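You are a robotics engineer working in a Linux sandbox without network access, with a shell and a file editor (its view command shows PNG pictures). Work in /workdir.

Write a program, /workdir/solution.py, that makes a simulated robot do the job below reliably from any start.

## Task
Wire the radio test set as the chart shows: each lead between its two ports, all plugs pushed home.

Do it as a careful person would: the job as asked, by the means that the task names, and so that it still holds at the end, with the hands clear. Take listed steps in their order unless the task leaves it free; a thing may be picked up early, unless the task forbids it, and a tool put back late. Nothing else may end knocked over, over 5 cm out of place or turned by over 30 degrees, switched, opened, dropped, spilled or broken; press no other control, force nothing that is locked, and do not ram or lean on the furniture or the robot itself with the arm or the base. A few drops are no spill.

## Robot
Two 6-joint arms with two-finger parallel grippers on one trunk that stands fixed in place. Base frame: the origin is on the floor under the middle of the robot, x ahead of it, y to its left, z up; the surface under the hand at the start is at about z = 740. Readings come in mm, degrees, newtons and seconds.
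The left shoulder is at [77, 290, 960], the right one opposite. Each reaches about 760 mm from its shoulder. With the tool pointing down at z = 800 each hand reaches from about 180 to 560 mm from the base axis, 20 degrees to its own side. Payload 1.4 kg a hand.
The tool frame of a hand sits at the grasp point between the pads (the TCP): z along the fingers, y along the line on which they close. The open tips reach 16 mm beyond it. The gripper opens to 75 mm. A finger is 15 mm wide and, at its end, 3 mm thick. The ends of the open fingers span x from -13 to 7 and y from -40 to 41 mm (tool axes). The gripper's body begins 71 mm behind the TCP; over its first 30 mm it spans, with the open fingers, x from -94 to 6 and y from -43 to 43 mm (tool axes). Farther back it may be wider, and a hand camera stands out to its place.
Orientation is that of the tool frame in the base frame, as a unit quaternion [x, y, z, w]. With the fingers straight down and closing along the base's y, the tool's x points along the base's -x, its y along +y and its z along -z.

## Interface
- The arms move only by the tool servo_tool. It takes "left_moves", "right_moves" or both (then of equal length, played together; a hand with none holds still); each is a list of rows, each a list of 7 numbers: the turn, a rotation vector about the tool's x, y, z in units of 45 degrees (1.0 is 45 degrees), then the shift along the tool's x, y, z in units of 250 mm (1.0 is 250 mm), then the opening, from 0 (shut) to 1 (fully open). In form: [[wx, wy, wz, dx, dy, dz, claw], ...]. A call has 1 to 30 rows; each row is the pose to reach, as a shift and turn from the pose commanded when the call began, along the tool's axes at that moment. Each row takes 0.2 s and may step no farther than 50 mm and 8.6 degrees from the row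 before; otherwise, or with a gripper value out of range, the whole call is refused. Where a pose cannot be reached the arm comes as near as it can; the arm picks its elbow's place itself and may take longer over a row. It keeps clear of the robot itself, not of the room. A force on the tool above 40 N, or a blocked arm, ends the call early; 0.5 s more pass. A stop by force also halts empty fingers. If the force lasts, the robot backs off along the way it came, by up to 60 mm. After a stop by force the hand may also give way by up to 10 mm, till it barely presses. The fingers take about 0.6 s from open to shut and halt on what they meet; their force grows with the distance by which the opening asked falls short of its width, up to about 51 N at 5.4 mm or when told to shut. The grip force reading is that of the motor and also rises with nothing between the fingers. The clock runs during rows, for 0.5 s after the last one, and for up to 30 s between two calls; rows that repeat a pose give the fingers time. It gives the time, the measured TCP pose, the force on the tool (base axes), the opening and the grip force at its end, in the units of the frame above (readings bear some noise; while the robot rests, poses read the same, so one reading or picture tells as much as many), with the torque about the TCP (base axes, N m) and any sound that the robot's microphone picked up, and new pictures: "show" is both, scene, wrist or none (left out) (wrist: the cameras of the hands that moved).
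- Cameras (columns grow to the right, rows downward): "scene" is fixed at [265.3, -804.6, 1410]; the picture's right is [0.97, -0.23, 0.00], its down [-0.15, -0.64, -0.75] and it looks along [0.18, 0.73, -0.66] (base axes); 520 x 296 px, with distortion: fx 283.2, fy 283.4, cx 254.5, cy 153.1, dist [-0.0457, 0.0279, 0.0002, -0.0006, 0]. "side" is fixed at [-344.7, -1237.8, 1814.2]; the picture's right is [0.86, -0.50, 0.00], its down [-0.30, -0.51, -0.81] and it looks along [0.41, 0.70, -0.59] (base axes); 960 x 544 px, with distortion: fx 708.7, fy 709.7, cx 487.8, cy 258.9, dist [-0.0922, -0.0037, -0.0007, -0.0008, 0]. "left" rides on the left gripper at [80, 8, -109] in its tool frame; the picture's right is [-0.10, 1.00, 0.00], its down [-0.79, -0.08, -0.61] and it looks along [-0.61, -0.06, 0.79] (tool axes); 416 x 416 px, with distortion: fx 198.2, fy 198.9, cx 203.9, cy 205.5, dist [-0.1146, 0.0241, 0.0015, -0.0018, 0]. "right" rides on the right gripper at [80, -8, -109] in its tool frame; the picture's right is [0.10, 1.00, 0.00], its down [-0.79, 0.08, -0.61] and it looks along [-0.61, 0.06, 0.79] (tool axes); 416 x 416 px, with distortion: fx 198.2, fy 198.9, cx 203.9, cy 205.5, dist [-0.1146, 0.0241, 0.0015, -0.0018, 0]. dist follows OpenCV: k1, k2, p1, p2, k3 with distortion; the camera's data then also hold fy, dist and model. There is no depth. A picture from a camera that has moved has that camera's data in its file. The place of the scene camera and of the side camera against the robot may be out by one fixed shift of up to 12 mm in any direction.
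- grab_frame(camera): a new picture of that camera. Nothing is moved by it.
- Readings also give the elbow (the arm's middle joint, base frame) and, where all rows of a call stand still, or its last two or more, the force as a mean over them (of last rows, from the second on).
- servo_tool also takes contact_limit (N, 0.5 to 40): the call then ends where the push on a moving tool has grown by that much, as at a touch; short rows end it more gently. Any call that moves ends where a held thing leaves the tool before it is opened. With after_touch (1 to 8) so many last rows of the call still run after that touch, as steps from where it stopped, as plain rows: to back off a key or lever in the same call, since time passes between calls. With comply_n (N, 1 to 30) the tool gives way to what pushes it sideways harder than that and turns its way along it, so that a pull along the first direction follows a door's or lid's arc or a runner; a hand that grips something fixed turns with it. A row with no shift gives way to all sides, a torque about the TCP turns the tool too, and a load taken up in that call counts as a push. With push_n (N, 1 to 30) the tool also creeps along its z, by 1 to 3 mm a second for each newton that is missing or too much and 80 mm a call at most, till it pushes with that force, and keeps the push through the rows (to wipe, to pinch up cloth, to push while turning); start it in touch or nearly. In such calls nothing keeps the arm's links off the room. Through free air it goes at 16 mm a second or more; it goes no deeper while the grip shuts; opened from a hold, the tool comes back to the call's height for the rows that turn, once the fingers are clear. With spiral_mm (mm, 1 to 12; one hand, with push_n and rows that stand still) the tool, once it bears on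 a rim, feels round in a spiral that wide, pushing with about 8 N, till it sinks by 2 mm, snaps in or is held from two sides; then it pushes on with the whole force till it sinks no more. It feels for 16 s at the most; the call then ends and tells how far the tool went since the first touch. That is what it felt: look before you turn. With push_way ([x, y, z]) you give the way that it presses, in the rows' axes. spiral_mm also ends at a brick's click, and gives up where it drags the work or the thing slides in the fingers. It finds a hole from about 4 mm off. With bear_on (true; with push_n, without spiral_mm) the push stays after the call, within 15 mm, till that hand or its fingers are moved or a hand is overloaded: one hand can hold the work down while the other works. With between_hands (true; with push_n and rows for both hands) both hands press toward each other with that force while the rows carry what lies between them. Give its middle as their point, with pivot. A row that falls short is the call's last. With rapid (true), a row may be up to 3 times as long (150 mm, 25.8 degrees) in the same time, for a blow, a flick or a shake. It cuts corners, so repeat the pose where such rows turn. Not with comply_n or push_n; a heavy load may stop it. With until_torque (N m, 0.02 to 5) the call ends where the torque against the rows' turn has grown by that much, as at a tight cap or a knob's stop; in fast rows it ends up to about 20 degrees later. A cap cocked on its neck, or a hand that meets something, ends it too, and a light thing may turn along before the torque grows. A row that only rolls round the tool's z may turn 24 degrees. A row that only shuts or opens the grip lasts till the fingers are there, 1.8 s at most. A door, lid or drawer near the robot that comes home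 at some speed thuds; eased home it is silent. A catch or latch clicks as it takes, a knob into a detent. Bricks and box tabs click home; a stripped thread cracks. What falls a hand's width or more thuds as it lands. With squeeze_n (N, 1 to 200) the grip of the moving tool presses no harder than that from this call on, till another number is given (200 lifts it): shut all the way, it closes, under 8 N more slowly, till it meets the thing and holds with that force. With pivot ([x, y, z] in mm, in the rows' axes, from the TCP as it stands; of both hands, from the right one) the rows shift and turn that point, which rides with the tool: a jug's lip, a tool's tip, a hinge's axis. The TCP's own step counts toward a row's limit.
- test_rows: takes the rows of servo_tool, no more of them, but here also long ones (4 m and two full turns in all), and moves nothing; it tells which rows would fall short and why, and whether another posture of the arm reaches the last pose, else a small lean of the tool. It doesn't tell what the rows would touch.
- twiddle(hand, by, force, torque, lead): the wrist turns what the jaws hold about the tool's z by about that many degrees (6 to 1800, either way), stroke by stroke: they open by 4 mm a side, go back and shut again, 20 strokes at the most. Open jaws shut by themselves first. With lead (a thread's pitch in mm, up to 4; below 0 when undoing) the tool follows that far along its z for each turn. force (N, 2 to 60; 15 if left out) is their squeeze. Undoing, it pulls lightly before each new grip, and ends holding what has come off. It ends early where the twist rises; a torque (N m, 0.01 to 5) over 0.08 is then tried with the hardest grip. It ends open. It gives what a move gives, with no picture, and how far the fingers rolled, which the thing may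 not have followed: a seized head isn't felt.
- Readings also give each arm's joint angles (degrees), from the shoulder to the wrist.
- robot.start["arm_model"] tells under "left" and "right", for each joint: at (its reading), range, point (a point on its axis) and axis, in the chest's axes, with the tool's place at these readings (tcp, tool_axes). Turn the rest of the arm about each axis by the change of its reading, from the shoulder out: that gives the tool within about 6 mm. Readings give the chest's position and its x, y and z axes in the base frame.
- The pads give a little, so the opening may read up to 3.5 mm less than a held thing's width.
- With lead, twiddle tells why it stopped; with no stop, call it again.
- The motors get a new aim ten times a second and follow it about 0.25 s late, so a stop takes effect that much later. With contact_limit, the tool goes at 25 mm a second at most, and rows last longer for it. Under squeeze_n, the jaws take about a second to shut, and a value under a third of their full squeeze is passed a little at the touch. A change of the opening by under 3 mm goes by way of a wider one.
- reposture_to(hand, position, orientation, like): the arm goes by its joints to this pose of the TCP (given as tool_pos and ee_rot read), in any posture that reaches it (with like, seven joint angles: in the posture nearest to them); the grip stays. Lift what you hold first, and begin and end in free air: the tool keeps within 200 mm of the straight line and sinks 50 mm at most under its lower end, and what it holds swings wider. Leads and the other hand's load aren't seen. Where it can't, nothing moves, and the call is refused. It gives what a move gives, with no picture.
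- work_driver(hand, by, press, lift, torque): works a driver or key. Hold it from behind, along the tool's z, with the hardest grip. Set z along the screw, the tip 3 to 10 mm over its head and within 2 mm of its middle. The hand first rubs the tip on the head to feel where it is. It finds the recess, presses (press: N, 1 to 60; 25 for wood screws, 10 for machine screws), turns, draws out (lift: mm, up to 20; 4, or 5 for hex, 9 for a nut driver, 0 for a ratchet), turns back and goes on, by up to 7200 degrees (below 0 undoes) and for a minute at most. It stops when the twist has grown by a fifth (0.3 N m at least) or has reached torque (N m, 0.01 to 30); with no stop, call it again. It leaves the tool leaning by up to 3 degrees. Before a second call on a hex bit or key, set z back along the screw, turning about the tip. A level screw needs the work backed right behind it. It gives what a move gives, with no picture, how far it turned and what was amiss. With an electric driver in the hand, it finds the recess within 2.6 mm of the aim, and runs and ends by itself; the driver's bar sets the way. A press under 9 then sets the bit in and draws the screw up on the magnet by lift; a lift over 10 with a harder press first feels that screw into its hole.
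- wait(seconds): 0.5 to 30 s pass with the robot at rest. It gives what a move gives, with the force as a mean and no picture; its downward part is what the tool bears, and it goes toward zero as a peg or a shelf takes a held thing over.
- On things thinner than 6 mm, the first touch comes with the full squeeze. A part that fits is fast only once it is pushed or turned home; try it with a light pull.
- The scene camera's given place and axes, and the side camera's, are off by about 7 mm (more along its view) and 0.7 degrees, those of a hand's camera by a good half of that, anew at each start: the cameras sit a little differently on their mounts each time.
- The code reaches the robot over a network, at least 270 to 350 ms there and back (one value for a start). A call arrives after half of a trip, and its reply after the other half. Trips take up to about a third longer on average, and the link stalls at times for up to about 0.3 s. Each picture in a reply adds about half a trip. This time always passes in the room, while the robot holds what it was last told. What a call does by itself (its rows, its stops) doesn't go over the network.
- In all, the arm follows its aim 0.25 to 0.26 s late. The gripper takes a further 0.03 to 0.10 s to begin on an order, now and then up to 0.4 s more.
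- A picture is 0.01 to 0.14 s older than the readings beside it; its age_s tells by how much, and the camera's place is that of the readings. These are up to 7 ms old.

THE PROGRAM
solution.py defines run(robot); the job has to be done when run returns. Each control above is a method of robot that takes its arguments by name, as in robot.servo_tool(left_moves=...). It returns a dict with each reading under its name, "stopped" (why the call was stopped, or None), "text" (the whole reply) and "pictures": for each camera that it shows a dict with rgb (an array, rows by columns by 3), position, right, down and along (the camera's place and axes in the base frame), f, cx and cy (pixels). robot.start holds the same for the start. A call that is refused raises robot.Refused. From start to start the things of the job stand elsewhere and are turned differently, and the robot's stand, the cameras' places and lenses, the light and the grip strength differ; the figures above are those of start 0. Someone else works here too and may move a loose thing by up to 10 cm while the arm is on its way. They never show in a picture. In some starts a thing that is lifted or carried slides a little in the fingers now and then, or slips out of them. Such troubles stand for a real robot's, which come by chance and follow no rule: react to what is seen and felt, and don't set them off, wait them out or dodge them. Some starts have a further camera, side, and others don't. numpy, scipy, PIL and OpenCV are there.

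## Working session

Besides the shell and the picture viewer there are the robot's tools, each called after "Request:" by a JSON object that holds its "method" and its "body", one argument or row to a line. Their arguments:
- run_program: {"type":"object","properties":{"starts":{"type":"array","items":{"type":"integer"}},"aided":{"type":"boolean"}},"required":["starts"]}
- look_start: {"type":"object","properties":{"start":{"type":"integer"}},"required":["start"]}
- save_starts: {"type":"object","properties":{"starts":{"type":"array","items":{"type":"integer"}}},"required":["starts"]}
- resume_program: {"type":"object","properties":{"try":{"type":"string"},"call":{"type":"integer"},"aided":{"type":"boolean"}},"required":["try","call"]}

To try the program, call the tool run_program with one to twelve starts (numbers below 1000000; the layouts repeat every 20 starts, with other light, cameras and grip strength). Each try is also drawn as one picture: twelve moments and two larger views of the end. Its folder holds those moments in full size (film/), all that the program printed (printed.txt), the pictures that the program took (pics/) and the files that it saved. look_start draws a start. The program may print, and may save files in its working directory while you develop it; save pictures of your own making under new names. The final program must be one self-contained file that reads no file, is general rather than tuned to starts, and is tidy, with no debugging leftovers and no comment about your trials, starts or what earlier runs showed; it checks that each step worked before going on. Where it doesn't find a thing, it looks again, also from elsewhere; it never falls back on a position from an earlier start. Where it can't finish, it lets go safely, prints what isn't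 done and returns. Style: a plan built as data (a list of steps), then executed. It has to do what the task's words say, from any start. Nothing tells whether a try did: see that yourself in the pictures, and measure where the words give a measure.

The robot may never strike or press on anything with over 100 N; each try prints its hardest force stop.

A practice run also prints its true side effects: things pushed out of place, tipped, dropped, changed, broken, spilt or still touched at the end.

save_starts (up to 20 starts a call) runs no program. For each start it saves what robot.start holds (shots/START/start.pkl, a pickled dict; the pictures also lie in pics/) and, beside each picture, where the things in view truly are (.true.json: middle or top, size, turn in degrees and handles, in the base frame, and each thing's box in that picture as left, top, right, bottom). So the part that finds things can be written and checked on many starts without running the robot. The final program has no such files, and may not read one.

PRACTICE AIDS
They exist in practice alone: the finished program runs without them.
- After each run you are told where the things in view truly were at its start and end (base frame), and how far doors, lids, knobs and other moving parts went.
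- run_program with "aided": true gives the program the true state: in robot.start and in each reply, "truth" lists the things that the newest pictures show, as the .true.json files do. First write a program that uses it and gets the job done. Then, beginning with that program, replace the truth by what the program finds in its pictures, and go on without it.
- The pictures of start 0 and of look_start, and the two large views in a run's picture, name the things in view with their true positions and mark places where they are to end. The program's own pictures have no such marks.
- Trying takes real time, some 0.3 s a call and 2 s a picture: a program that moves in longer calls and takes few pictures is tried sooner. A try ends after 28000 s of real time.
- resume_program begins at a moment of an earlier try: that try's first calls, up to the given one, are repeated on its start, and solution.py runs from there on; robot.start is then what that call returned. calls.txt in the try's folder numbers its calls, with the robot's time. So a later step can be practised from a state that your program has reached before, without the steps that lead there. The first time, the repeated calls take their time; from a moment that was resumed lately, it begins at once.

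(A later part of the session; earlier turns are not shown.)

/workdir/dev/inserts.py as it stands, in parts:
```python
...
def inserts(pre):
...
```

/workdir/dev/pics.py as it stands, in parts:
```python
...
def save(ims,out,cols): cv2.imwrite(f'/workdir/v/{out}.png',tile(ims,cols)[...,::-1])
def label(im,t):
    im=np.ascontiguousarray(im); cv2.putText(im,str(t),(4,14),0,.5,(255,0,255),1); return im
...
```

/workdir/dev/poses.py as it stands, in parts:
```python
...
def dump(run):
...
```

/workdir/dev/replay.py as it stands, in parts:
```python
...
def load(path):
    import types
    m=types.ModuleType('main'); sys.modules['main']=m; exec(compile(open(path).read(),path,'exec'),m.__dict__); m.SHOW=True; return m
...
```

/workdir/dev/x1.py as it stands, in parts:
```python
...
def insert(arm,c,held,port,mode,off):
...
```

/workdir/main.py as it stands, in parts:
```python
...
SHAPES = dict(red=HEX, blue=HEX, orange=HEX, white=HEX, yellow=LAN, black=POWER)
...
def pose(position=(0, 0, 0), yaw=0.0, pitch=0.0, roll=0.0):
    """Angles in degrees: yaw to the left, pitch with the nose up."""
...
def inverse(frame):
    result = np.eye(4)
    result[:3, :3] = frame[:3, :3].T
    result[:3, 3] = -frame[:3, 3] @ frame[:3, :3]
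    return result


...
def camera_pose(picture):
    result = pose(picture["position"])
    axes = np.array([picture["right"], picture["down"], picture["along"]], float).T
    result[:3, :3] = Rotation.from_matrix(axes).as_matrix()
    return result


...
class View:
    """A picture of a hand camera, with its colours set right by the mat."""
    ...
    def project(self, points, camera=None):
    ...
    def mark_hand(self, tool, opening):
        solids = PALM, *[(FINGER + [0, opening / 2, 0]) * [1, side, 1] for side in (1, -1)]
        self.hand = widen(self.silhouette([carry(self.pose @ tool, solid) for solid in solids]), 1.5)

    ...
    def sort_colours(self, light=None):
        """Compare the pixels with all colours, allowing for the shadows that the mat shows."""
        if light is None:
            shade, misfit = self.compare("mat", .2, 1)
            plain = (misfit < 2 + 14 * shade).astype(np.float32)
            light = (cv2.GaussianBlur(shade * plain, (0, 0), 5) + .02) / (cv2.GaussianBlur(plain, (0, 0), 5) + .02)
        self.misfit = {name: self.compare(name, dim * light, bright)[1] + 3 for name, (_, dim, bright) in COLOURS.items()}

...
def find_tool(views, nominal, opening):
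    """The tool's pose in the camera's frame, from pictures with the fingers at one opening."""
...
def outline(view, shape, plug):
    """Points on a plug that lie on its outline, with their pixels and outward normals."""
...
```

View /workdir/v/a.png

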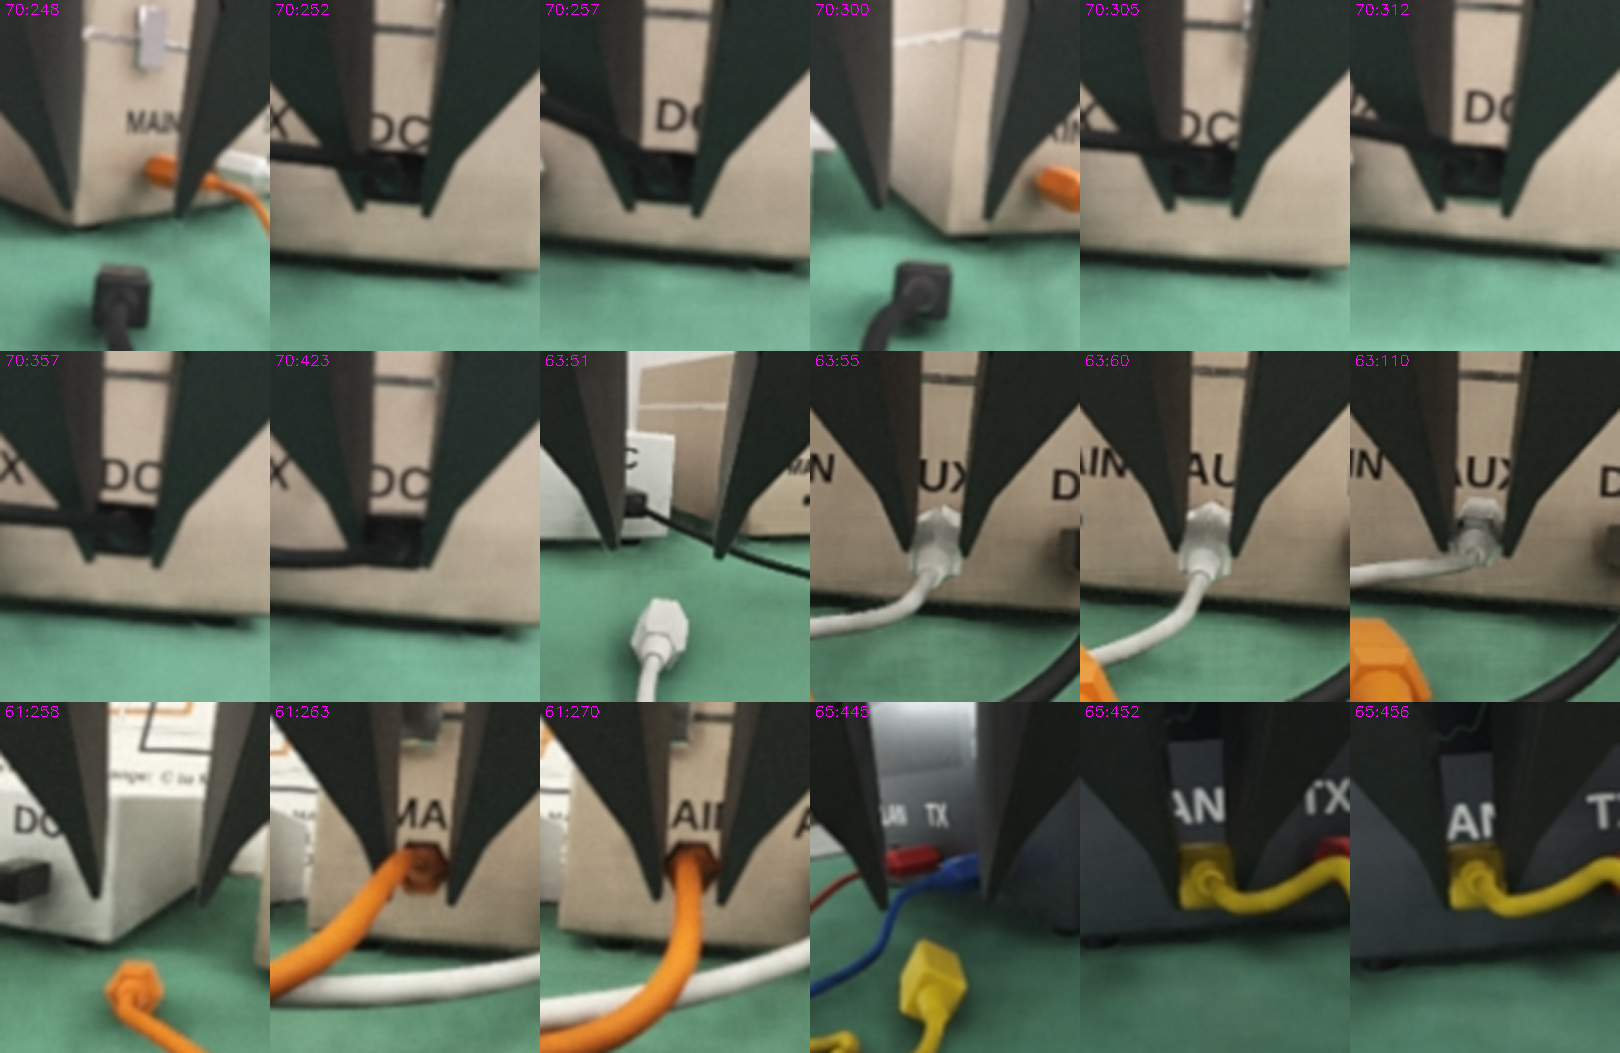

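```bash
cd /workdir; sed -n 1,330p src/2_vision.py
```

```text
# ------------------------------------------------------------------ pictures


def camera_pose(picture):
    result = pose(picture["position"])
    axes = np.array([picture["right"], picture["down"], picture["along"]], float).T
    result[:3, :3] = Rotation.from_matrix(axes).as_matrix()
    return result


def sample(image, pixels):
    return cv2.remap(image, pixels.astype(np.float32), None, cv2.INTER_LINEAR, borderMode=cv2.BORDER_REPLICATE)


def widen(mask, radius):
    size = 2 * round(radius) + 1
    return cv2.dilate(mask.astype(np.float32), cv2.getStructuringElement(cv2.MORPH_ELLIPSE, (size, size)))


class View:
    """A picture of a hand camera, with its colours set right by the mat."""

    def __init__(self, picture):
        self.pose = camera_pose(picture)
        self.focal = np.array([picture["f"], picture["fy"]])
        self.centre = np.array([picture["cx"], picture["cy"]])
        self.dist = np.array(picture["dist"], float)
        rgb = picture["rgb"].astype(np.float32)
        self.gray = cv2.cvtColor(rgb, cv2.COLOR_RGB2GRAY)
        red, green, blue = rgb.transpose(2, 0, 1)
        mat = rgb[(green > 1.15 * red) & (green > blue) & (green < 1.6 * blue) & (green > 70)]
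        gain = COLOURS["mat"][0] / np.median(mat, axis=0) if len(mat) > 3000 else np.ones(3)
        self.rgb = rgb * gain.astype(np.float32)
        self.hand = self.units = self.misfit = None

    def project(self, points, camera=None):
        local = carry(inverse(self.pose if camera is None else camera), points)
        flat = local[..., :2] / np.maximum(local[..., 2:], 1e-3)
        flat *= np.minimum(1, 2.2 / (np.linalg.norm(flat, axis=-1, keepdims=True) + 1e-9))
        x, y = flat[..., 0], flat[..., 1]
        k1, k2, p1, p2, k3 = self.dist
        r = x * x + y * y
        bend = 1 + r * (k1 + r * (k2 + r * k3))
        return self.centre + self.focal * np.stack([x * bend + 2 * p1 * x * y + p2 * (r + 2 * x * x),
                                                    y * bend + p1 * (r + 2 * y * y) + 2 * p2 * x * y], -1)

    def on_level(self, pixels, z):
        """The points at height z that these pixels show (far away where they show none)."""
        flat = cv2.undistortPoints(((pixels - self.centre) / self.focal).reshape(-1, 1, 2), np.eye(3), self.dist)
        rays = np.c_[flat[:, 0], np.ones(len(flat))] @ self.pose[:3, :3].T
        return self.pose[:3, 3] + rays * ((z - self.pose[2, 3]) / np.minimum(rays[:, 2], -1e-4))[:, None]

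    def inside(self, pixels, margin):
        return ((pixels > margin) & (pixels < np.array(self.gray.shape[::-1]) - 1 - margin)).all(-1)

    def shows(self, points, margin=4):
        """Which points lie in the picture and not behind the hand."""
        pixels = self.project(points)
        return self.inside(pixels, margin) & (sample(self.hand, pixels[None])[0] < .1)

    def dots(self, points):
        return (self.project(np.array(points)) * 16).round().astype(np.int32)

    def silhouette(self, solids):
        """The pixels that some convex solids cover."""
        mask = np.zeros(self.gray.shape, np.float32)
        for solid in solids:
            solid = solid[carry(inverse(self.pose), solid)[:, 2] > 5]
            if len(solid):
                cv2.fillConvexPoly(mask, cv2.convexHull(self.dots(solid)), 1.0, shift=4)
        return mask

    def mark_hand(self, tool, opening):
        solids = PALM, *[(FINGER + [0, opening / 2, 0]) * [1, side, 1] for side in (1, -1)]
        self.hand = widen(self.silhouette([carry(self.pose @ tool, solid) for solid in solids]), 1.5)

    def in_the_open(self, colour):
        """The likeness to a colour, where neither the hand nor a unit could be taken for it."""
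        hidden = np.maximum(self.hand, self.units) if colour in GREYS else self.hand
        return self.likeness(colour) * (1 - hidden)

    def lead(self, colour):
        """The pixels that show a lead. Faint ones count where they join sure ones."""
        likeness = self.in_the_open(colour)
        sure = cv2.erode(likeness, np.ones((2, 2))) > .65
        for _ in range(0 if colour in GREYS else 12):
            sure = widen(sure, 1) * (likeness > .4)
        return widen(sure, 1)

    def compare(self, colour, dim, bright):
        """How light each pixel would be for this colour, and by how much it differs from it."""
        rgb = np.array(COLOURS[colour][0], np.float32)
        shade = np.clip(self.rgb @ rgb / (rgb @ rgb), dim, bright)
        return shade, np.linalg.norm(self.rgb - shade[..., None] * rgb, axis=-1)

    def sort_colours(self, light=None):
        """Compare the pixels with all colours, allowing for the shadows that the mat shows."""
        if light is None:
            shade, misfit = self.compare("mat", .2, 1)
            plain = (misfit < 2 + 14 * shade).astype(np.float32)
            light = (cv2.GaussianBlur(shade * plain, (0, 0), 5) + .02) / (cv2.GaussianBlur(plain, (0, 0), 5) + .02)
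        self.misfit = {name: self.compare(name, dim * light, bright)[1] + 3 for name, (_, dim, bright) in COLOURS.items()}

    def likeness(self, colour):
        """For each pixel, from 0 to 1, how surely it has this colour."""
        if self.misfit is None:
            self.sort_colours()
        own = self.misfit[colour]
        other = np.min([misfit for name, misfit in self.misfit.items() if name != colour], axis=0)
        return other ** 2 / (other ** 2 + own ** 2) * np.clip(2 - own / 40, 0, 1)


def peak_offset(before, at, after):
    """Where the top of the parabola through three samples lies."""
    return np.clip(.5 * (before - after) / np.minimum(before - 2 * at + after, -1e-6), -1, 1)


def find_edges(image, likeness, pixels, normals, reach):
    """Along each outward normal: how far it is to the edge of the thing, and how clear that is."""
    along = np.arange(-reach - 2, reach + 2.01, .5)
    lines = pixels[:, None] + normals[:, None] * along[:, None]
    colours, like = sample(image, lines), sample(likeness, lines)
    step = np.linalg.norm(colours[:, 5:-1] - colours[:, 1:-5], axis=2)
    drop = np.clip(like[:, :-6] - like[:, 6:], 0, 1)
    along = along[3:-3]
    row = np.arange(len(pixels))
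    best = (step * drop * np.exp(-.5 * (along / (reach + .5)) ** 2))[:, 1:-1].argmax(1) + 1
    offset = along[best] + .5 * peak_offset(step[row, best - 1], step[row, best], step[row, best + 1])
    return offset, np.minimum(step[row, best] / 50, 1) * drop[row, best]


def fit_edges(pixels_at, spread, normals, offsets, clearness, start):
    """The twist, a priori zero within spread, that lays the model's points on the edges found."""
    pixels, slope = slopes(pixels_at, start, TWIST_STEP)
    slope = np.einsum("ni,nij->nj", normals, slope)
    change = np.zeros(6)
    for tolerance in (2.0, 1.0, .5, .5):
        weight = clearness / (1 + ((offsets - slope @ change) / tolerance) ** 2) ** 2 / .6 ** 2
        knowledge = (slope.T * weight) @ slope + np.diag(spread ** -2.0)
        change = np.linalg.solve(knowledge, (slope.T * weight) @ offsets - start / spread ** 2)
    return start + change


def grid(reach):
    return np.stack(np.meshgrid(*[np.arange(-reach, reach + 1.0)] * 2), -1).reshape(-1, 2)


def best_shift(likeness, pixels, normals, reach):
    """The shift of an outline that best parts a colour from the rest, and how well it does."""
    shifts = grid(reach)
    inner, outer = (sample(likeness, pixels + depth * normals + shifts[:, None]) for depth in (-1.3, 1.5))
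    scores = (inner - outer).mean(1)
    return shifts[scores.argmax()], scores.max()


# ------------------------------------------------------------------ the fingers in the picture


def find_tool(views, nominal, opening):
    """The tool's pose in the camera's frame, from pictures with the fingers at one opening."""
    view = views[0]
    image = np.mean([each.rgb for each in views], axis=0)
    darkness = np.clip(1.5 - image.mean(2) / 100, 0, 1)
    stops = np.concatenate([k + (np.arange(n) + .5) / n for k, n in enumerate((14, 7, 3, 14))])

    def contour(stops):
        points = np.stack([np.interp(stops, range(5), axis) for axis in FINGERTIP_EDGE.T], -1)
        return np.vstack([(points + [0, opening / 2, 0]) * [1, side, 1] for side in (1, -1)])

    def pixels_at(twist, points=contour(stops)):
        return view.project(carry(nudge(twist) @ nominal, points), np.eye(4))

    def outline_at(twist):
        pixels = pixels_at(twist)
        normals = (pixels_at(twist, contour(stops + .01)) - pixels)[:, ::-1] * [1, -1]
        for finger in np.split(np.arange(len(pixels)), 2):
            normals[finger] *= np.sign(((pixels[finger] - pixels[finger].mean(0)) * normals[finger]).sum())
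        return pixels, normals / np.linalg.norm(normals, axis=1, keepdims=True)

    trials = [(best_shift(darkness, *outline_at([0, 0, depth, 0, 0, 0]), 16), depth) for depth in range(-20, 21, 2)]
    (shift, _), depth = max(trials, key=lambda trial: trial[0][1])
    twist = np.r_[shift * (nominal[2, 3] + 12 + depth) / view.focal, depth, 0, 0, 0]
    for _ in range(4):
        pixels, normals = outline_at(twist)
        twist = fit_edges(pixels_at, np.r_[5, 5, 10, .003, .003, .007], normals,
                          *find_edges(image, darkness, pixels, normals, 2), twist)
    return nudge(twist) @ nominal


# ------------------------------------------------------------------ the units' faces

FACE_TOP = 72   # the strip of a face that is drawn reaches this high


def letter_height(port):
    return LETTER_HEIGHT * (.92 if port == "MAIN" else 1)


def label_width(port):
    return letter_height(port) * sum(GLYPHS[letter][0] for letter in port)


def draw_face(unit):
    """Lettering and ports as lighter or darker than the face, at 2 pixels a millimetre."""
    letters, holes = np.zeros((2, FACE_TOP * 4, unit.width * 4), np.uint8)

    def dots(points):
        return np.round(((np.array(points) * [1, -1] + [unit.width / 2, FACE_TOP]) * 4 - .5) * 16).astype(np.int32)

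    for port in unit.ports:
        middle, size = -unit.offset(port), letter_height(port)
        left = middle - label_width(port) / 2
        label = np.zeros_like(letters)
        for letter in port:
            advance, strokes = GLYPHS[letter]
            strokes = [dots(np.array(stroke) * size + [left, LABEL_HEIGHT - size / 2]) for stroke in strokes]
            cv2.polylines(label, strokes, False, 255, round(.72 * size) - 1, cv2.LINE_AA, 4)
            left += size * advance
        rows = slice(*(round((FACE_TOP - LABEL_HEIGHT + side * size / 2) * 4) for side in (-1, 1)))
        letters[rows] |= label[rows]
        hole = [(-6.5, -4.7), (6.5, -4.7), (6.5, 4.7), (-6.5, 4.7)] if port == "LAN" else ring(0, 3.6, 16)[:, 1:]
        cv2.fillPoly(holes, [dots(np.array(hole) + [middle, PORT_HEIGHT])], 255, cv2.LINE_AA, 4)
    letters, holes = letters / np.float32(255), holes / np.float32(255)
    if unit.ink > 0:
        rims = cv2.dilate(holes, cv2.getStructuringElement(cv2.MORPH_ELLIPSE, (5, 5)))
        holes = .45 * cv2.erode(holes, np.ones((3, 3))) - .3 * rims
    return cv2.resize(unit.ink * letters - holes, None, fx=.5, fy=.5, interpolation=cv2.INTER_AREA)


FACES = {name: draw_face(unit) for name, unit in UNITS.items()}


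def face_pose(place):
    """The frame at the foot of a face's middle, x into the unit, from its x, y and yaw."""
    return pose((place[0], place[1], MAT_Z), place[2])


def on_face(left, up):
    return np.stack([0 * left, left, up], -1)


def search_face(view, name, xs, y, span, tilts):
    """Look widely for a unit: the match, its place, and two marks as (name, point, pixel)."""
    unit = UNITS[name]
    ink = np.log(cv2.GaussianBlur(view.gray, (0, 0), .6) + 25) * unit.ink
    ink = np.minimum(cv2.morphologyEx(ink, cv2.MORPH_TOPHAT, np.ones((11, 11), np.uint8)), .6)
    ink = cv2.GaussianBlur(ink * (1 - view.hand), (0, 0), 1)
    drawn = cv2.GaussianBlur(np.maximum(FACES[name] * unit.ink, 0), (0, 0), 4)
    drawn = cv2.resize(drawn, None, fx=.25, fy=.25, interpolation=cv2.INTER_AREA)[4:26, 6:-6]
    rows, columns = drawn.shape
    left, up = np.meshgrid(np.arange(columns + span - 1, -columns - span, -2.0), np.arange(61, -62, -2.0))
    best = (0, None, [])
    for x in xs:
        for yaw in range(-15, 16, 6):
            for tilt in tilts:
                points = carry(pose((x, y, MAT_Z + 42), yaw, 0, tilt), on_face(left, up))
                pixels = view.project(points)
                matches = cv2.matchTemplate(sample(ink, pixels), drawn, cv2.TM_CCOEFF_NORMED)
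                _, match, _, (j, i) = cv2.minMaxLoc(matches)
                if match > best[0]:
                    marks = [(name, np.array([0, columns - 1 - 2 * k, LABEL_HEIGHT - .3]), pixels[i + 5, j + k])
                             for k in (columns // 4, 3 * columns // 4)]
                    best = (match, [*points[i:i + rows, j:j + columns].mean((0, 1))[:2], yaw], marks)
    return best


def find_marks(view, name, face, reach):
    """The labels and open ports of a unit near where they are expected, as (name, point, pixel)."""
    unit = UNITS[name]
    marks = []
    for port in unit.ports:
        for up, wide, high in ((LABEL_HEIGHT, label_width(port) / 2 + 3, 9),
                               (PORT_HEIGHT, 10 if port == "LAN" else 7.5, 7.5)):
            point = np.array([0, unit.offset(port), up])
            corners = point + np.array([[0, a * (wide - 3), b * (high - 3)] for a in (-1, 0, 1) for b in (-1, 1)])
            pixels = view.project(carry(face, point + np.array([[0, 0, 0], [0, 1, 0], [0, 0, 1]])))
            scale = np.linalg.norm(pixels[1:] - pixels[0], axis=1)
            if scale.min() < .3 or not view.shows(carry(face, corners)).all():
                continue
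            j0, j1 = (round((unit.width / 2 - point[1] + side * wide) * 2) for side in (-1, 1))
            i0, i1 = (round((FACE_TOP - up + side * high) * 2) for side in (-1, 1))
            drawn = cv2.GaussianBlur(FACES[name], (0, 0), 1.6 / scale[0], sigmaY=1.6 / scale[1])[i0:i1, j0:j1]
            r = 2 * reach
            left, height = np.meshgrid(unit.width / 2 - (np.arange(j0 - r, j1 + r) + .5) / 2,
                                       FACE_TOP - (np.arange(i0 - r, i1 + r) + .5) / 2)
            seen = sample(view.gray, view.project(carry(face, on_face(left, height))))
            matches = cv2.matchTemplate(seen, drawn, cv2.TM_CCOEFF_NORMED)
            _, match, _, (j, i) = cv2.minMaxLoc(matches)
            if match > .78 and 0 < min(i, j) and max(i, j) < 2 * r:
                off = [0, j + peak_offset(*matches[i, j - 1:j + 2]) - r, i + peak_offset(*matches[i - 1:i + 2, j]) - r]
                marks.append((name, point, view.project(carry(face, point - np.array(off) / 2))))
    return marks


# ------------------------------------------------------------------ plugs


def outline(view, shape, plug):
    """Points on a plug that lie on its outline, with their pixels and outward normals."""
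    stub = np.vstack([ring(shape.boot[:, 0].min(), 2.3), ring(shape.boot[:, 0].min() - 5, 3.5)])
    hulls = []
    for solid in (shape.body, shape.boot, stub):
        pixels = view.project(carry(plug, solid))
        order = cv2.convexHull(pixels.astype(np.float32), returnPoints=False).ravel()
        order = np.r_[order, order[0]]
        sides = np.diff(pixels[order], axis=0)
        lengths = np.linalg.norm(sides, axis=1) + 1e-9
        hulls.append((solid[order], pixels[order], lengths, sides[:, ::-1] * [1, -1] / lengths[:, None]))
    parts = []
    for k, (corners, pixels, lengths, normals) in enumerate(hulls[:2]):
        ends = np.r_[0, np.cumsum(lengths)]
        stops = np.arange(.5, ends[-1], 1.0)
        both = np.stack([np.interp(stops, ends, axis) for axis in np.c_[corners, pixels].T], -1)
        both = np.c_[both, normals[np.searchsorted(ends, stops) - 1]]
        for _, other, _, outward in hulls[:k] + hulls[k + 1:]:
            beyond = (((both[:, 3:5] + both[:, 5:])[:, None] - other[:-1]) * outward).sum(-1).max(1)
            both = both[beyond > .3]
        parts.append(both)
    return np.split(np.vstack(parts), [3, 5], axis=1)


def fit_plug(view, colour, guess, spread, reach=3, held=False):
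    """A plug's pose near a guess (spread: mm and degrees in its own axes) and how well it fits."""
    shape, likeness = SHAPES[colour], view.likeness(colour)
    spread = np.r_[spread[:3], np.radians(spread[3:])]

    def visible(twist):
        points, pixels, normals = outline(view, shape, guess @ nudge(twist))
        keep = view.inside(pixels, 3)
        if not held or colour == "black":
```

```bash
cd /workdir; sed -n 1,88p src/1_model.py; cat dev/pics.py dev/replay.py
```

```text
"""Wire the radio test set: pick up each plug and push it home in its port.

The arms' readings are some millimetres and degrees out, so the hand cameras lead the work.
The lettering and the ports on the three units tell where a hand really is, and a plug is
located, on the mat, in the fingers or in its port, by fitting its outline to a picture.
Lengths are in mm. A pose is a 4 x 4 matrix; a plug's x points to its tip and its z up.
"""
from collections import Counter, namedtuple
from dataclasses import dataclass, replace
from itertools import combinations, permutations, product

import cv2
import numpy as np
from scipy.spatial.transform import Rotation

# ------------------------------------------------------------------ the job

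CHART = {
    "yellow": (("analyser", "LAN"), ("switch", "LAN")),
    "red": (("analyser", "TX"), ("switch", "A")),
    "blue": (("analyser", "RX"), ("switch", "B")),
    "orange": (("switch", "C"), ("chamber", "MAIN")),
    "white": (("switch", "D"), ("chamber", "AUX")),
    "black": (("switch", "DC"), ("chamber", "DC")),
}

# ------------------------------------------------------------------ what the things look like

MAT_Z = 740.0
PORT_HEIGHT, LABEL_HEIGHT, LETTER_HEIGHT = 31.0, 53.3, 11.4


@dataclass(frozen=True)
class Unit:
    width: float
    height: float
    ink: int            # 1: light lettering on a dark face, -1: the other way round
    pitch: float
    ports: tuple        # from left to right
    beside: float       # roughly how far to the left of the switch unit it stands
    fittings: tuple = ()    # boxes that stand out from the face

    def offset(self, port):
        """How far to the left of the face's middle a port lies."""
        return ((len(self.ports) - 1) / 2 - self.ports.index(port)) * self.pitch


UNITS = {
    "switch": Unit(330, 68, -1, 52, ("LAN", "A", "B", "C", "D", "DC"), 0),
    "analyser": Unit(210, 128, 1, 55, ("LAN", "TX", "RX"), 320),
    "chamber": Unit(210, 130, -1, 55, ("MAIN", "AUX", "DC"), -320,
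                    (((-8, 55, 72), (0, 75, 104)), ((-8, -75, 72), (0, -55, 104)))),
}


def arc(x, y, rx, ry, start, end):
    angle = np.radians(np.linspace(start, end, 9))
    return list(zip(x + rx * np.cos(angle), y + ry * np.sin(angle)))


GLYPHS = {  # advance and strokes, in letter heights
    "A": (1.05, [[(.14, 0), (.52, 1), (.9, 0)], [(.27, .33), (.77, .33)]]),
    "B": (1.05, [[(.2, 0), (.2, 1)], [(.2, .92), *arc(.6, .72, .22, .2, 90, -90), (.2, .52),
                                      *arc(.62, .3, .26, .22, 90, -90), (.2, .08)]]),
    "C": (1.05, [arc(.55, .5, .39, .43, 35, 325)]),
    "D": (1.05, [[(.2, 0), (.2, 1)], [(.2, .92), *arc(.5, .5, .38, .42, 90, -90), (.2, .08)]]),
    "I": (0.40, [[(.2, 0), (.2, 1)]]),
    "L": (0.89, [[(.2, 1), (.2, .08), (.85, .08)]]),
    "M": (1.21, [[(.19, 0), (.2, 1), (.605, .05), (1.01, 1), (1.02, 0)]]),
    "N": (1.05, [[(.19, 0), (.2, 1), (.85, 0), (.86, 1)]]),
    "R": (1.05, [[(.2, 0), (.2, 1)], [(.2, .92), *arc(.6, .69, .26, .23, 90, -90), (.2, .46)],
                 [(.58, .46), (.89, 0)]]),
    "T": (0.89, [[(.02, .92), (.87, .92)], [(.445, .92), (.445, 0)]]),
    "U": (1.05, [[(.19, 1), *arc(.52, .38, .33, .31, 180, 360), (.85, 1)]]),
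    "X": (0.97, [[(.13, 0), (.82, 1)], [(.15, 1), (.84, 0)]]),
}


def ring(x, radius, corners=12):
    angle = np.arange(corners) * 2 * np.pi / corners
    return np.c_[np.full(corners, x), radius * np.cos(angle), radius * np.sin(angle)]


def oblong(x, width, height, bevel=1.0):
    return np.array([[x, a * (width / 2 - c), b * (height / 2 - bevel + c)]
                     for a in (-1, 1) for b in (-1, 1) for c in (0, bevel)])


"""pics.py RUN out call... : montage of the pictures of these calls (ranges a-b allowed)"""
import sys,pickle,numpy as np,cv2
def load(run): return pickle.load(open(f'/workdir/runs/{run}/log.pkl','rb'))
def tile(ims,cols):
    h=max(i.shape[0] for i in ims); w=max(i.shape[1] for i in ims)
    ims=[np.pad(i,((0,h-i.shape[0]),(0,w-i.shape[1]),(0,0))) for i in ims]
    while len(ims)%cols: ims.append(ims[0]*0)
    return np.vstack([np.hstack(ims[k:k+cols]) for k in range(0,len(ims),cols)])
def save(ims,out,cols): cv2.imwrite(f'/workdir/v/{out}.png',tile(ims,cols)[...,::-1])
def label(im,t):
    im=np.ascontiguousarray(im); cv2.putText(im,str(t),(4,14),0,.5,(255,0,255),1); return im
if __name__=='__main__':
    run,out=sys.argv[1:3]; _,log=load(run); calls=[]; crop=None; sc=1; cols=4
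    for a in sys.argv[3:]:
        if a.startswith('crop='): crop=list(map(int,a[5:].split(',')))
        elif a.startswith('s='): sc=float(a[2:])
        elif a.startswith('c='): cols=int(a[2:])
        elif '-' in a: x,y=map(int,a.split('-')); calls+=range(x,y+1)
        else: calls.append(int(a))
    ims=[]
    for k in calls:
        r=log[k-1][2]
        for n,p in (r.get('pictures',{}) if isinstance(r,dict) else {}).items():
            im=p['rgb'][::-1,::-1]
            if crop: im=im[crop[1]:crop[3],crop[0]:crop[2]]
            ims.append(label(cv2.resize(im,None,fx=sc,fy=sc,interpolation=cv2.INTER_CUBIC),k))
    save(ims,out,min(cols,len(ims)))
"""replay a recorded try with a given build; hooks may be set by the caller"""
import pickle,sys,numpy as np
class End(BaseException): pass
class Replay:
    class Refused(Exception): pass
    def __init__(s,run,strict=False):
        s.start,s.log=pickle.load(open(f'/workdir/runs/{run}/log.pkl','rb')); s.k=0; s.strict=strict; s.last=s.start
    def count(s): return s.k
    def __getattr__(s,name):
        def call(**kw):
            if s.k>=len(s.log): raise End('log ended')
            n,k,r,_=s.log[s.k]; s.k+=1
            if n!=name or set(k)!=set(kw): raise End(f'diverged at call {s.k}: {name} {list(kw)} vs {n} {list(k)}')
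            if isinstance(r,tuple): raise s.Refused(r[1])
            s.last=r; return r
        return call
def load(path):
    import types
    m=types.ModuleType('main'); sys.modules['main']=m; exec(compile(open(path).read(),path,'exec'),m.__dict__); m.SHOW=True; return m
def states(run,calls=None,quiet=True,src=None):
    """replay; snapshots of scene and arms just before the call after each given one; all views"""
    import copy,io,contextlib
    m=load(src or f'/workdir/runs/{run}/main.py'); rb=Replay(run); arms={}; out={}; views={}
    init=m.Arm.__init__
    def new(s,*a): init(s,*a); arms[s.side]=s
    m.Arm.__init__=new
    vinit=m.View.__init__
    def vnew(s,*a,**k): vinit(s,*a,**k); views[rb.k]=s
    m.View.__init__=vnew
    def snap():
        sc=arms['left'].scene
        return copy.deepcopy(dict(scene={k:v for k,v in sc.__dict__.items()},**{k:{a:b for a,b in v.__dict__.items() if a not in('robot','scene','reply')} for k,v in arms.items()}))
    class Spy:
        start=rb.start; Refused=rb.Refused; count=rb.count
        def __getattr__(s,name):
            def call(**kw):
                if calls is None or rb.k in calls: out[rb.k]=snap()
                if calls and rb.k>=max(calls): raise End('done')
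                return getattr(rb,name)(**kw)
            return call
    with contextlib.redirect_stdout(io.StringIO() if quiet else sys.stdout):
        try: m.run(Spy())
        except End as e: why=str(e)
        else: why='ran'
    print('replay:',why)
    return m,rb,arms,out,views
```

```bash
cd /workdir; sed -n 330,375p src/2_vision.py; sed -n 118,216p src/1_model.py
```

```text
        if not held or colour == "black":
            keep &= sample(view.hand, (pixels + 2 * normals)[None])[0] < .1
        return points[keep], pixels[keep], normals[keep], keep.mean()

    twist = np.zeros(6)
    for turn in range(5):
        points, pixels, normals, share = visible(twist)
        if share < (.2 if held else .5):
            return guess, 0.0
        if turn == 0:
            shift, _ = best_shift(likeness, pixels, normals, reach)
            edges = normals @ shift, np.ones(len(points))
        else:
            edges = find_edges(view.rgb, likeness, pixels, normals, 2)
        twist = fit_edges(lambda t: view.project(carry(guess @ nudge(t), points)), spread, normals, *edges, twist)
    return guess @ nudge(twist), best_shift(likeness, pixels, normals, 0)[1]


ON_MAT = (15, 15, 1.0, 8, 4, 15)    # how freely a plug lying on the mat is fitted


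def trace_cable(view, likeness, shape, plug, steps=6, cover=0):
    """Frames along a plug's cable, 10 mm apart, as far as it is seen. It may run under a cover for a while."""
    frames, seen = [plug @ pose((shape.boot[:, 0].min(), 0, -1))], 1
    turns, possible = np.arange(-40, 41, 5), np.maximum(likeness, .4 * cover)
    while len(frames) <= min(steps, seen + 4):
        ways = [frames[-1] @ pose(yaw=turn) for turn in turns]
        pixels = view.project(np.array([carry(way, [(-x, 0, -1) for x in (4, 7, 10, 13)]) for way in ways]))
        scores = (sample(possible, pixels) * view.inside(pixels, 0)).mean(1) - np.abs(turns) / 400
        if scores.max() < .3:
            break
        frames.append(ways[scores.argmax()] @ pose((-10, 0, -1 if len(frames) < 4 else 0)))
        if sample(likeness, pixels)[scores.argmax()].mean() > .3:
            seen = len(frames)
    return frames[:seen]


def find_plugs(view, colour, on_mat):
    """The plugs of a colour that lie on the mat, as (pose, fit)."""
    shape, likeness, mat = SHAPES[colour], view.in_the_open(colour), view.likeness("mat")
    thickness = cv2.distanceTransform((likeness > .4).astype(np.uint8), cv2.DIST_L2, 5)
    thickness = cv2.GaussianBlur(thickness, (0, 0), 1)
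    pixels = np.argwhere((thickness == cv2.dilate(thickness, np.ones((7, 7)))) & (thickness > 1.8))[:, ::-1]
    if not len(pixels):
        return []
    places = view.on_level(pixels.astype(float), PLUG_Z)
    "black": ((50, 52, 52), .2, 1.6),
    "mat": ((109, 163, 139), .65, 1.3),
    "beige": ((196, 181, 161), .6, 1.2),
}
GREYS = ("black", "white")

# One finger, with y counted outwards from its pad, and the gripper's body (tool axes).
FINGER = np.array([(6, 0, 16), (6, 3, 16), (-6, 0, 16), (-6, 2, 16), (-48, 0, -30), (-88, 0, -50),
                   (-88, 8, -58), (6, 0, -62), (6, 24, -58), (-15, 24, -62)], float)
FINGERTIP_EDGE = np.array([(-28.5, 0, -14), (-6, 0, 16), (6, 0, 16), (6, 2.7, 16), (6, 5.2, 2)])
PALM = np.array([(x, y, z) for x in (-50, 8) for y in (-46, 46) for z in (-64, -160)], float)


def edges(corners):
    """Points along all the lines between some corners."""
    corners = np.array(corners, float)
    pairs = [(a, b) for k, a in enumerate(corners) for b in corners[:k]]
    return np.vstack([np.linspace(a, b, 7) for a, b in pairs])


def box(xs, ys, zs):
    return [(x, y, z) for x in xs for y in ys for z in zs]


JAW = 26.0      # the opening with which plugs are taken
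FINGER_BULK = np.vstack([FINGER, (-60, 22, -33), (-88, 24, -48)])
HAND = np.vstack([*[edges((FINGER_BULK + [0, JAW / 2, 0]) * [1, side, 1]) for side in (1, -1)],
                  edges(box((-94, 6), (-43, 43), (-71, -101))),
                  edges(box((-80, -10), (-35, 35), (-101, -240))),
                  edges(box((6, 80), (-30, 30), (-100, -125)) + box((99,), (-30, 30), (-121,)))])

# ------------------------------------------------------------------ poses


def pose(position=(0, 0, 0), yaw=0.0, pitch=0.0, roll=0.0):
    """Angles in degrees: yaw to the left, pitch with the nose up."""
    result = np.eye(4)
    if yaw or pitch or roll:
        result[:3, :3] = Rotation.from_euler("ZYX", [yaw, -pitch, roll], degrees=True).as_matrix()
    result[:3, 3] = position
    return result


def hand_pose(position=(0, 0, 0), yaw=0.0, lean=0.0):
    """The tool with its fingers leaning forward from straight down."""
    return pose(position, yaw, lean) @ np.diag([-1.0, 1, -1, 1])


def nudge(twist):
    """The pose made of a shift and a rotation vector."""
    result = np.eye(4)
    result[:3, :3] = cv2.Rodrigues(np.array(twist[3:], float))[0]
    result[:3, 3] = twist[:3]
    return result


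def twist_of(frame):
    return np.r_[frame[:3, 3], Rotation.from_matrix(frame[:3, :3]).as_rotvec()]


def inverse(frame):
    result = np.eye(4)
    result[:3, :3] = frame[:3, :3].T
    result[:3, 3] = -frame[:3, 3] @ frame[:3, :3]
    return result


def carry(frame, points):
    return np.asarray(points, float) @ frame[:3, :3].T + frame[:3, 3]


def shifted(frame, shift):
    return pose(shift) @ frame


def heading(frame):
    return bearing(frame[:, 0])


def bearing(vector):
    return np.degrees(np.arctan2(vector[1], vector[0]))


def wrapped(angle):
    return (angle + 180) % 360 - 180


def gap(a, b):
    return np.linalg.norm(a[:3, 3] - b[:3, 3])


def slopes(function, at, step):
    """The value of a vector function and its derivatives."""
    value = function(at)
    return value, np.stack([(function(at + d) - value) / d.sum() for d in np.eye(len(at)) * step], -1)


TWIST_STEP = np.r_[[1e-2] * 3, [1e-4] * 3]
```

```bash
cd /workdir; cat > dev/heldset.py <<'E'
"""heldset.py PREFIX.. -> /workdir/v/held.pkl : in-hand pictures with what the touch told"""
import sys,re,pickle,os; sys.path.insert(0,'/workdir/dev')
from inserts import inserts
from replay import load as loadm
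import numpy as np
from scipy.spatial.transform import Rotation
m=loadm('/workdir/main.py'); out=[]
A=[x for p in sys.argv[1:] for x in inserts(p)]
for run in sorted({x['run'] for x in A}):
    start,log=pickle.load(open(f'/workdir/runs/{run}/log.pkl','rb')); T={}
    for side in('left','right'):
        P=m.pose(start[side+'_tool_pos']); P[:3,:3]=Rotation.from_quat(start[side+'_ee_rot']).as_matrix()
        mount=m.inverse(P)@m.camera_pose(start['pictures'][side])
        rs=[r for _,_,r,_ in log if isinstance(r,dict) and side in r.get('pictures',{})][:3]
        T[side[0]]=m.find_tool([m.View(r['pictures'][side]) for r in rs],m.inverse(mount),rs[-1][side+'_grip_width'])
    notes=[l.split() for l in open(f'/workdir/runs/{run}/notes.txt')]
    for x in A:
        if x['run']!=run: continue
        side='left' if x['side']=='l' else 'right'
        d=[w for w in notes if w[0].isdigit() and w[3]=='down' and int(w[0])<x['shut']][-1]
        x['down']=[float(v) for v in re.findall(r'-?\d+\.?\d*',' '.join(d[4:]))[:3]]
        x['T']=T[x['side']]; x['pics']=[log[k-1][2]['pictures'][side] for k in x['stand'][:2] if side in log[k-1][2].get('pictures',{})]
        x['open']=log[x['stand'][0]-1][2][side+'_grip_width']
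        out.append(x)
pickle.dump(out,open('/workdir/v/held.pkl','wb')); print(len(out))
E
time python dev/heldset.py 022 023 024; ls -la v/held.pkl
```

```text
400
-rw-r--r-- 1 agent agent 225121883 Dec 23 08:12 v/held.pkl
real	0m10.755s
user	0m8.360s
sys	0m1.844s
```

```bash
cd /workdir; cat > dev/heldfit.py <<'E'
import sys,pickle; sys.path.insert(0,'/workdir/dev')
from replay import load as loadm
from pics import *
m=loadm('/workdir/main.py'); np.set_printoptions(precision=1,suppress=True)
A=pickle.load(open('/workdir/v/held.pkl','rb'))
def prep(x,k=0):
    v=m.View(x['pics'][k]); v.pose=np.eye(4); v.opening=x['open']; v.mark_hand(x['T'],x['open']); v.sort_colours(.4)
    along,_,up=x['down']; held=m.inverse(m.WORK)@m.pose((-along,0,-up),0,-m.DROOP)
    return v,x['T']@held
def name(x): return x['run'][:3]+':'+x['run'].split('start')[1]+':'+str(x['stand'][0])
def touch(x):
    """true tip height over the first guess, if the first probe found the hole"""
    u=x['ups'][0]; u=u-np.clip(u/2,-1,1)
    return u-x['probes'][0][2] if len(x['probes'])==1 and x['snap'] else np.nan
def crop(v,g,plugs,colour,txt,S=5,r=24):
    c=v.project(g[:3,3]).round().astype(int); im=np.clip(v.rgb,0,255).astype(np.uint8)[c[1]-r:c[1]+r,c[0]-r:c[0]+r]
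    if colour=='black': im=(255*(im/255.)**.55).astype(np.uint8)
    im=cv2.resize(im,None,fx=S,fy=S,interpolation=cv2.INTER_CUBIC)
    for p,col in plugs:
        for q in m.outline(v,m.SHAPES[colour],p)[1]: cv2.circle(im,tuple(((q-c+r+.5)*S).round().astype(int).tolist()),1,col,-1)
    return label(im[::-1,::-1],txt)
if __name__=='__main__':
    ims=[]
    sel=[x for x in A if x['pics'] and x['what'][0] in sys.argv[2].split(',')]
    bad=[x for x in sel if np.isnan(touch(x))]; good=sorted([x for x in sel if not np.isnan(touch(x))],key=touch)
    n=35-len(bad[:14]); pick=[good[int(k)] for k in np.unique(np.r_[0:4,np.linspace(4,len(good)-5,n-8),len(good)-4:len(good)].round())]
    for x in bad[:14]+pick:
        v,g=prep(x); ims.append(crop(v,g,[(g,(0,255,255))],x['what'][0],f"{name(x)[1:]} t{touch(x):.1f} n{len(x['probes'])}"))
    save(ims,sys.argv[1],7)
E
python dev/heldfit.py a red,blue,orange,white
```

```text
(no output)
```

View /workdir/v/a.png

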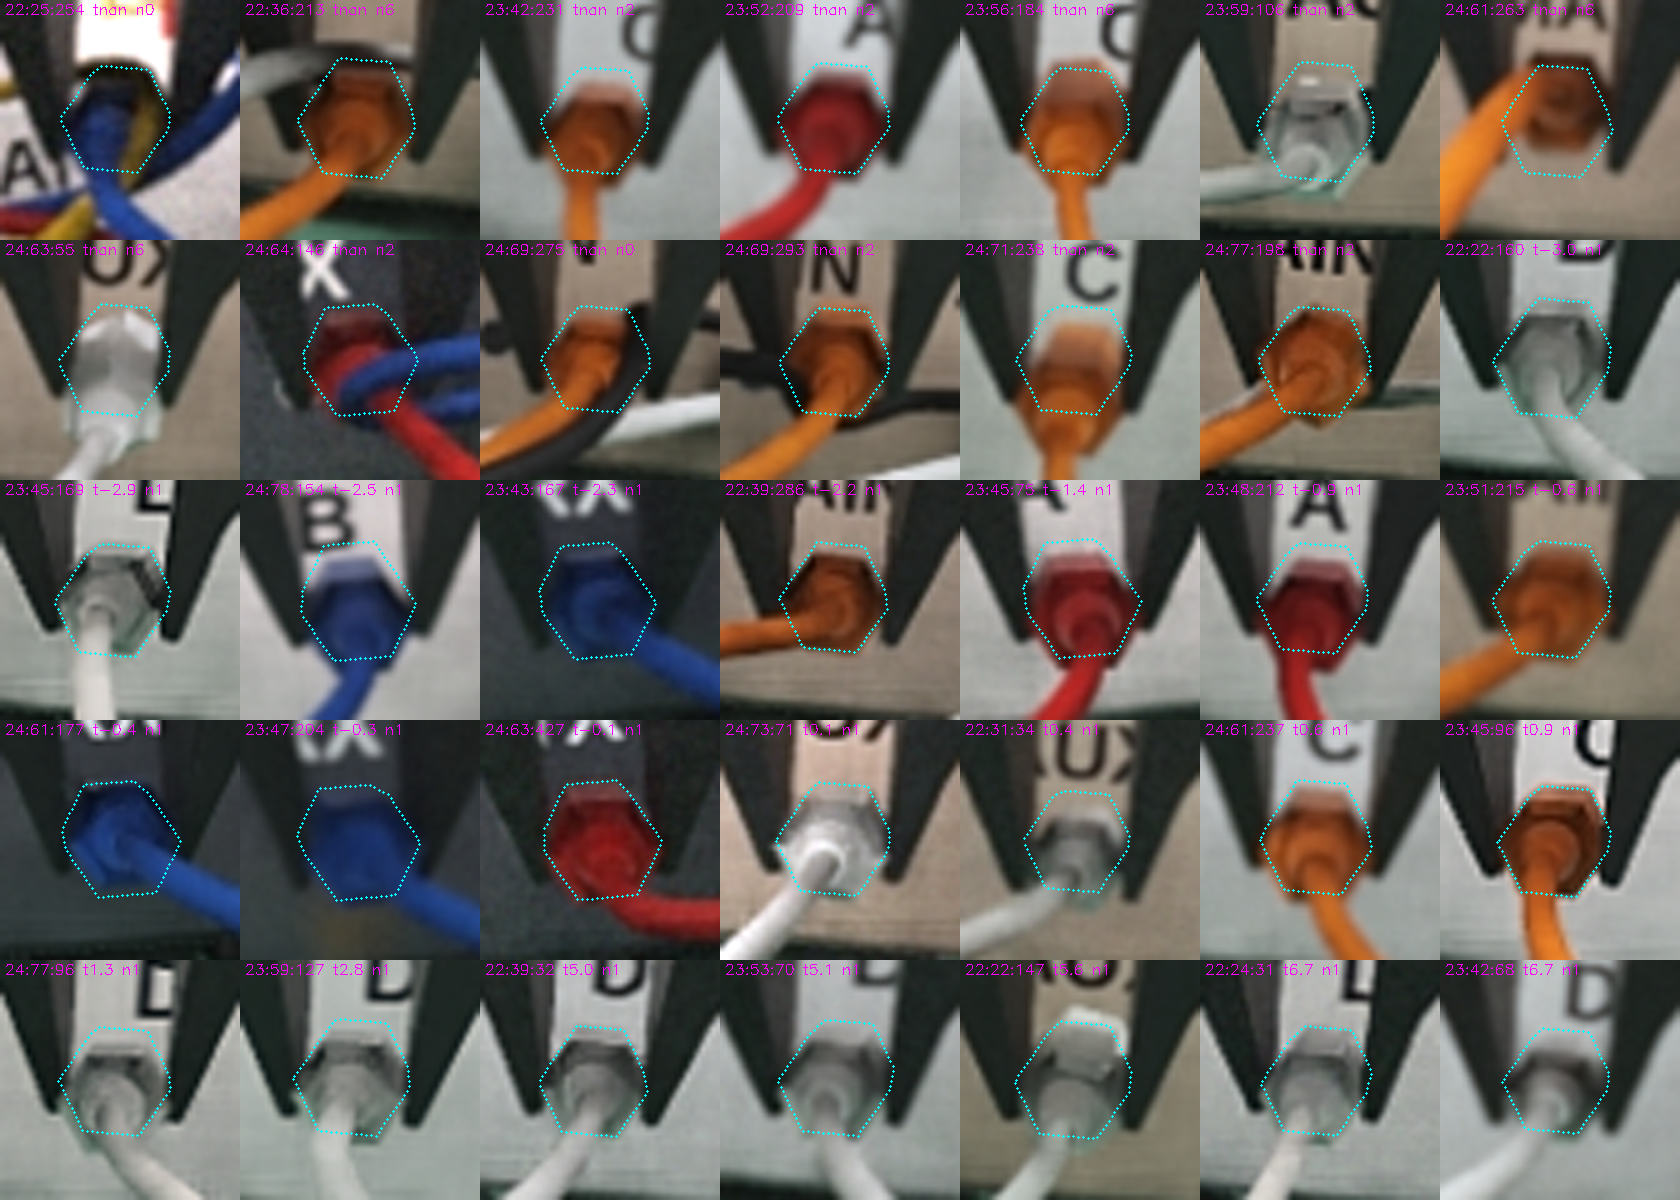

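```bash
cd /workdir; python - <<'E'
import sys,re,glob; sys.path.insert(0,'dev')
from inserts import inserts
import numpy as np
A=[x for p in ('022','023','024') for x in inserts(p)]
print('yellow openings',sorted(x['opening'] for x in A if x['what'][0]=='yellow')[:6])
# every probe with the outcome of the pushes after it
rows=[]
for f in sorted(glob.glob('runs/02[234]_start*/notes.txt')):
    cur=None
    for l in open(f):
        w=l.split()
        if w[0]=='==': col=w[2] if len(w)>2 else ''; cur=None
        elif len(w)<4: continue
        elif w[3]=='ready': ready=[float(v) for v in re.findall(r'-?\d+\.?\d*',l.split('ready')[1])[:3]]
        elif w[3]=='probe': cur=dict(f=f[6:16],k=w[0],col=col,ready=ready,p=[float(v) for v in re.findall(r'-?\d+\.?\d*',l.split('probe')[1])[:3]],push=[]); rows.append(cur)
        elif w[3]=='push' and cur: cur['push'].append(('snap' in l,float(re.findall(r'-?\d+\.?\d*',l.split('[')[1])[0])))
        elif w[3]=='PRESS': cur=None
ok=np.array([r['p'] for r in rows if r['push'] and r['push'][0][0]])
print(len(ok),'first push snaps: up pct',np.percentile(ok[:,2],[0,2,10,50,90,98,100]),'depth',np.percentile(ok[:,0],[0,2,10,50,90,100]))
for r in rows:
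    if r['push'] and not r['push'][0][0] and (r['push'][-1][1]>-7.5 or r['p'][2]>1.5): print(r['f'],r['k'],r['col'],r['ready'][2],r['p'],r['push'])
E
```

```text
yellow openings [13.0, 14.2, 14.2, 14.2, 14.2, 14.3]
375 first push snaps: up pct [-4.1  -2.9  -1.86 -0.6   0.3   0.9   2.  ] depth [-0.2   0.6   1.34  2.7   4.66  6.5 ]
22_start22 150 white 2.9 [1.3, 1.2, -4.5] [(False, -5.3), (True, -4.2)]
23_start40 102 yellow 4.5 [6.6, 0.6, 1.5] [(False, 0.6), (True, 2.1)]
23_start48 50 black 3.0 [5.6, -3.0, -0.3] [(False, 1.0), (True, 2.7)]
23_start51 137 yellow 2.9 [5.8, 0.3, 2.3] [(False, -2.2), (True, 1.2)]
24_start61 267 orange 3.2 [4.8, 0.2, 4.4] [(False, -2.6), (False, -2.3)]
24_start61 292 orange 7.0 [4.1, -0.0, 4.1] [(False, -2.5), (True, -1.4)]
24_start63 57 white 3.9 [1.0, 1.2, -3.7] [(False, -5.9), (False, -6.1)]
24_start63 462 yellow 5.5 [3.2, 0.2, 8.3] [(False, -6.8), (False, -6.7)]
24_start63 477 yellow 6.2 [1.8, -0.2, 8.0] [(False, -8.6), (False, -8.6)]
24_start63 490 yellow 8.3 [3.4, 0.1, 7.5] [(False, -7.3), (False, -7.0)]
24_start63 514 yellow 6.9 [3.5, 0.2, 8.3] [(False, -6.9), (False, -6.5)]
24_start63 541 yellow 8.0 [2.7, -0.2, 8.4] [(False, -8.2), (False, -8.4)]
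24_start63 565 yellow 6.0 [3.4, -0.3, 9.2] [(False, -6.9), (False, -6.8)]
24_start63 591 yellow 7.2 [2.0, 0.1, 8.9] [(False, -8.7), (False, -8.2)]
24_start63 609 yellow 3.7 [1.8, 0.0, 2.5] [(False, -6.8), (False, -6.8)]
24_start63 624 yellow 6.5 [1.8, -0.3, 6.7] [(False, -6.8), (False, -6.7)]
24_start63 644 yellow 7.9 [2.4, -0.5, 8.8] [(False, -8.6), (False, -8.6)]
24_start64 109 blue 2.9 [5.0, -0.3, 3.1] [(False, -1.9), (True, 0.5)]
24_start69 304 orange 5.7 [-1.9, 0.1, -5.8] [(False, -7.6), (True, -5.9)]
24_start70 44 yellow 4.5 [2.5, -0.6, -3.1] [(False, -1.6), (True, 0.4)]
24_start70 254 black 4.6 [5.4, 1.0, 3.8] [(False, -3.9), (False, -4.2)]
24_start70 262 black 1.0 [5.5, 0.5, 3.5] [(False, -4.4), (False, -3.9)]
24_start70 278 black 5.8 [3.4, 0.2, 4.4] [(False, -6.4), (False, -5.5)]
24_start70 291 black 8.1 [2.7, -0.4, 6.1] [(False, -7.1), (False, -6.9)]
24_start70 316 black 6.1 [6.0, 0.4, 6.7] [(False, -3.5), (False, -3.8)]
24_start70 324 black -0.1 [3.8, 2.6, -7.3] [(False, -7.4), (False, -7.2)]
24_start70 329 black 6.0 [3.1, -4.3, -1.0] [(False, -7.5), (False, -7.3)]
24_start70 344 black 6.5 [4.4, -0.4, 4.9] [(False, -5.4), (False, -3.4)]
24_start70 360 black 3.4 [6.1, 0.0, 3.0] [(False, -2.8), (False, -1.8)]
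24_start70 368 black 2.6 [3.7, -2.8, -1.3] [(False, -7.3), (False, -7.0)]
24_start70 374 black 6.1 [6.5, 0.5, 5.7] [(False, -2.7), (False, -2.2)]
24_start70 382 black -0.7 [4.2, -0.2, -6.6] [(False, -7.2), (False, -7.1)]
24_start70 390 black 1.2 [3.7, 2.1, -5.3] [(False, -7.3), (False, -6.8)]
24_start70 396 black 7.4 [7.0, 0.6, 6.4] [(False, -2.6), (False, -2.1)]
24_start71 92 yellow 3.2 [2.8, 0.3, -3.5] [(False, -10.1), (False, -2.7)]
24_start71 139 yellow 3.0 [5.9, 0.1, 2.2] [(False, -2.7), (True, 0.8)]
24_start71 249 orange 6.6 [0.9, -1.3, -6.3] [(False, -5.2), (True, -3.9)]
24_start75 198 black 2.9 [4.9, 1.2, -0.7] [(False, -1.9), (True, 1.6)]
24_start77 167 yellow 6.2 [0.3, 5.0, 1.6] [(False, -13.1)]
24_start77 203 orange 1.1 [4.4, -8.4, -2.9] [(False, -5.1), (False, -5.0)]
```

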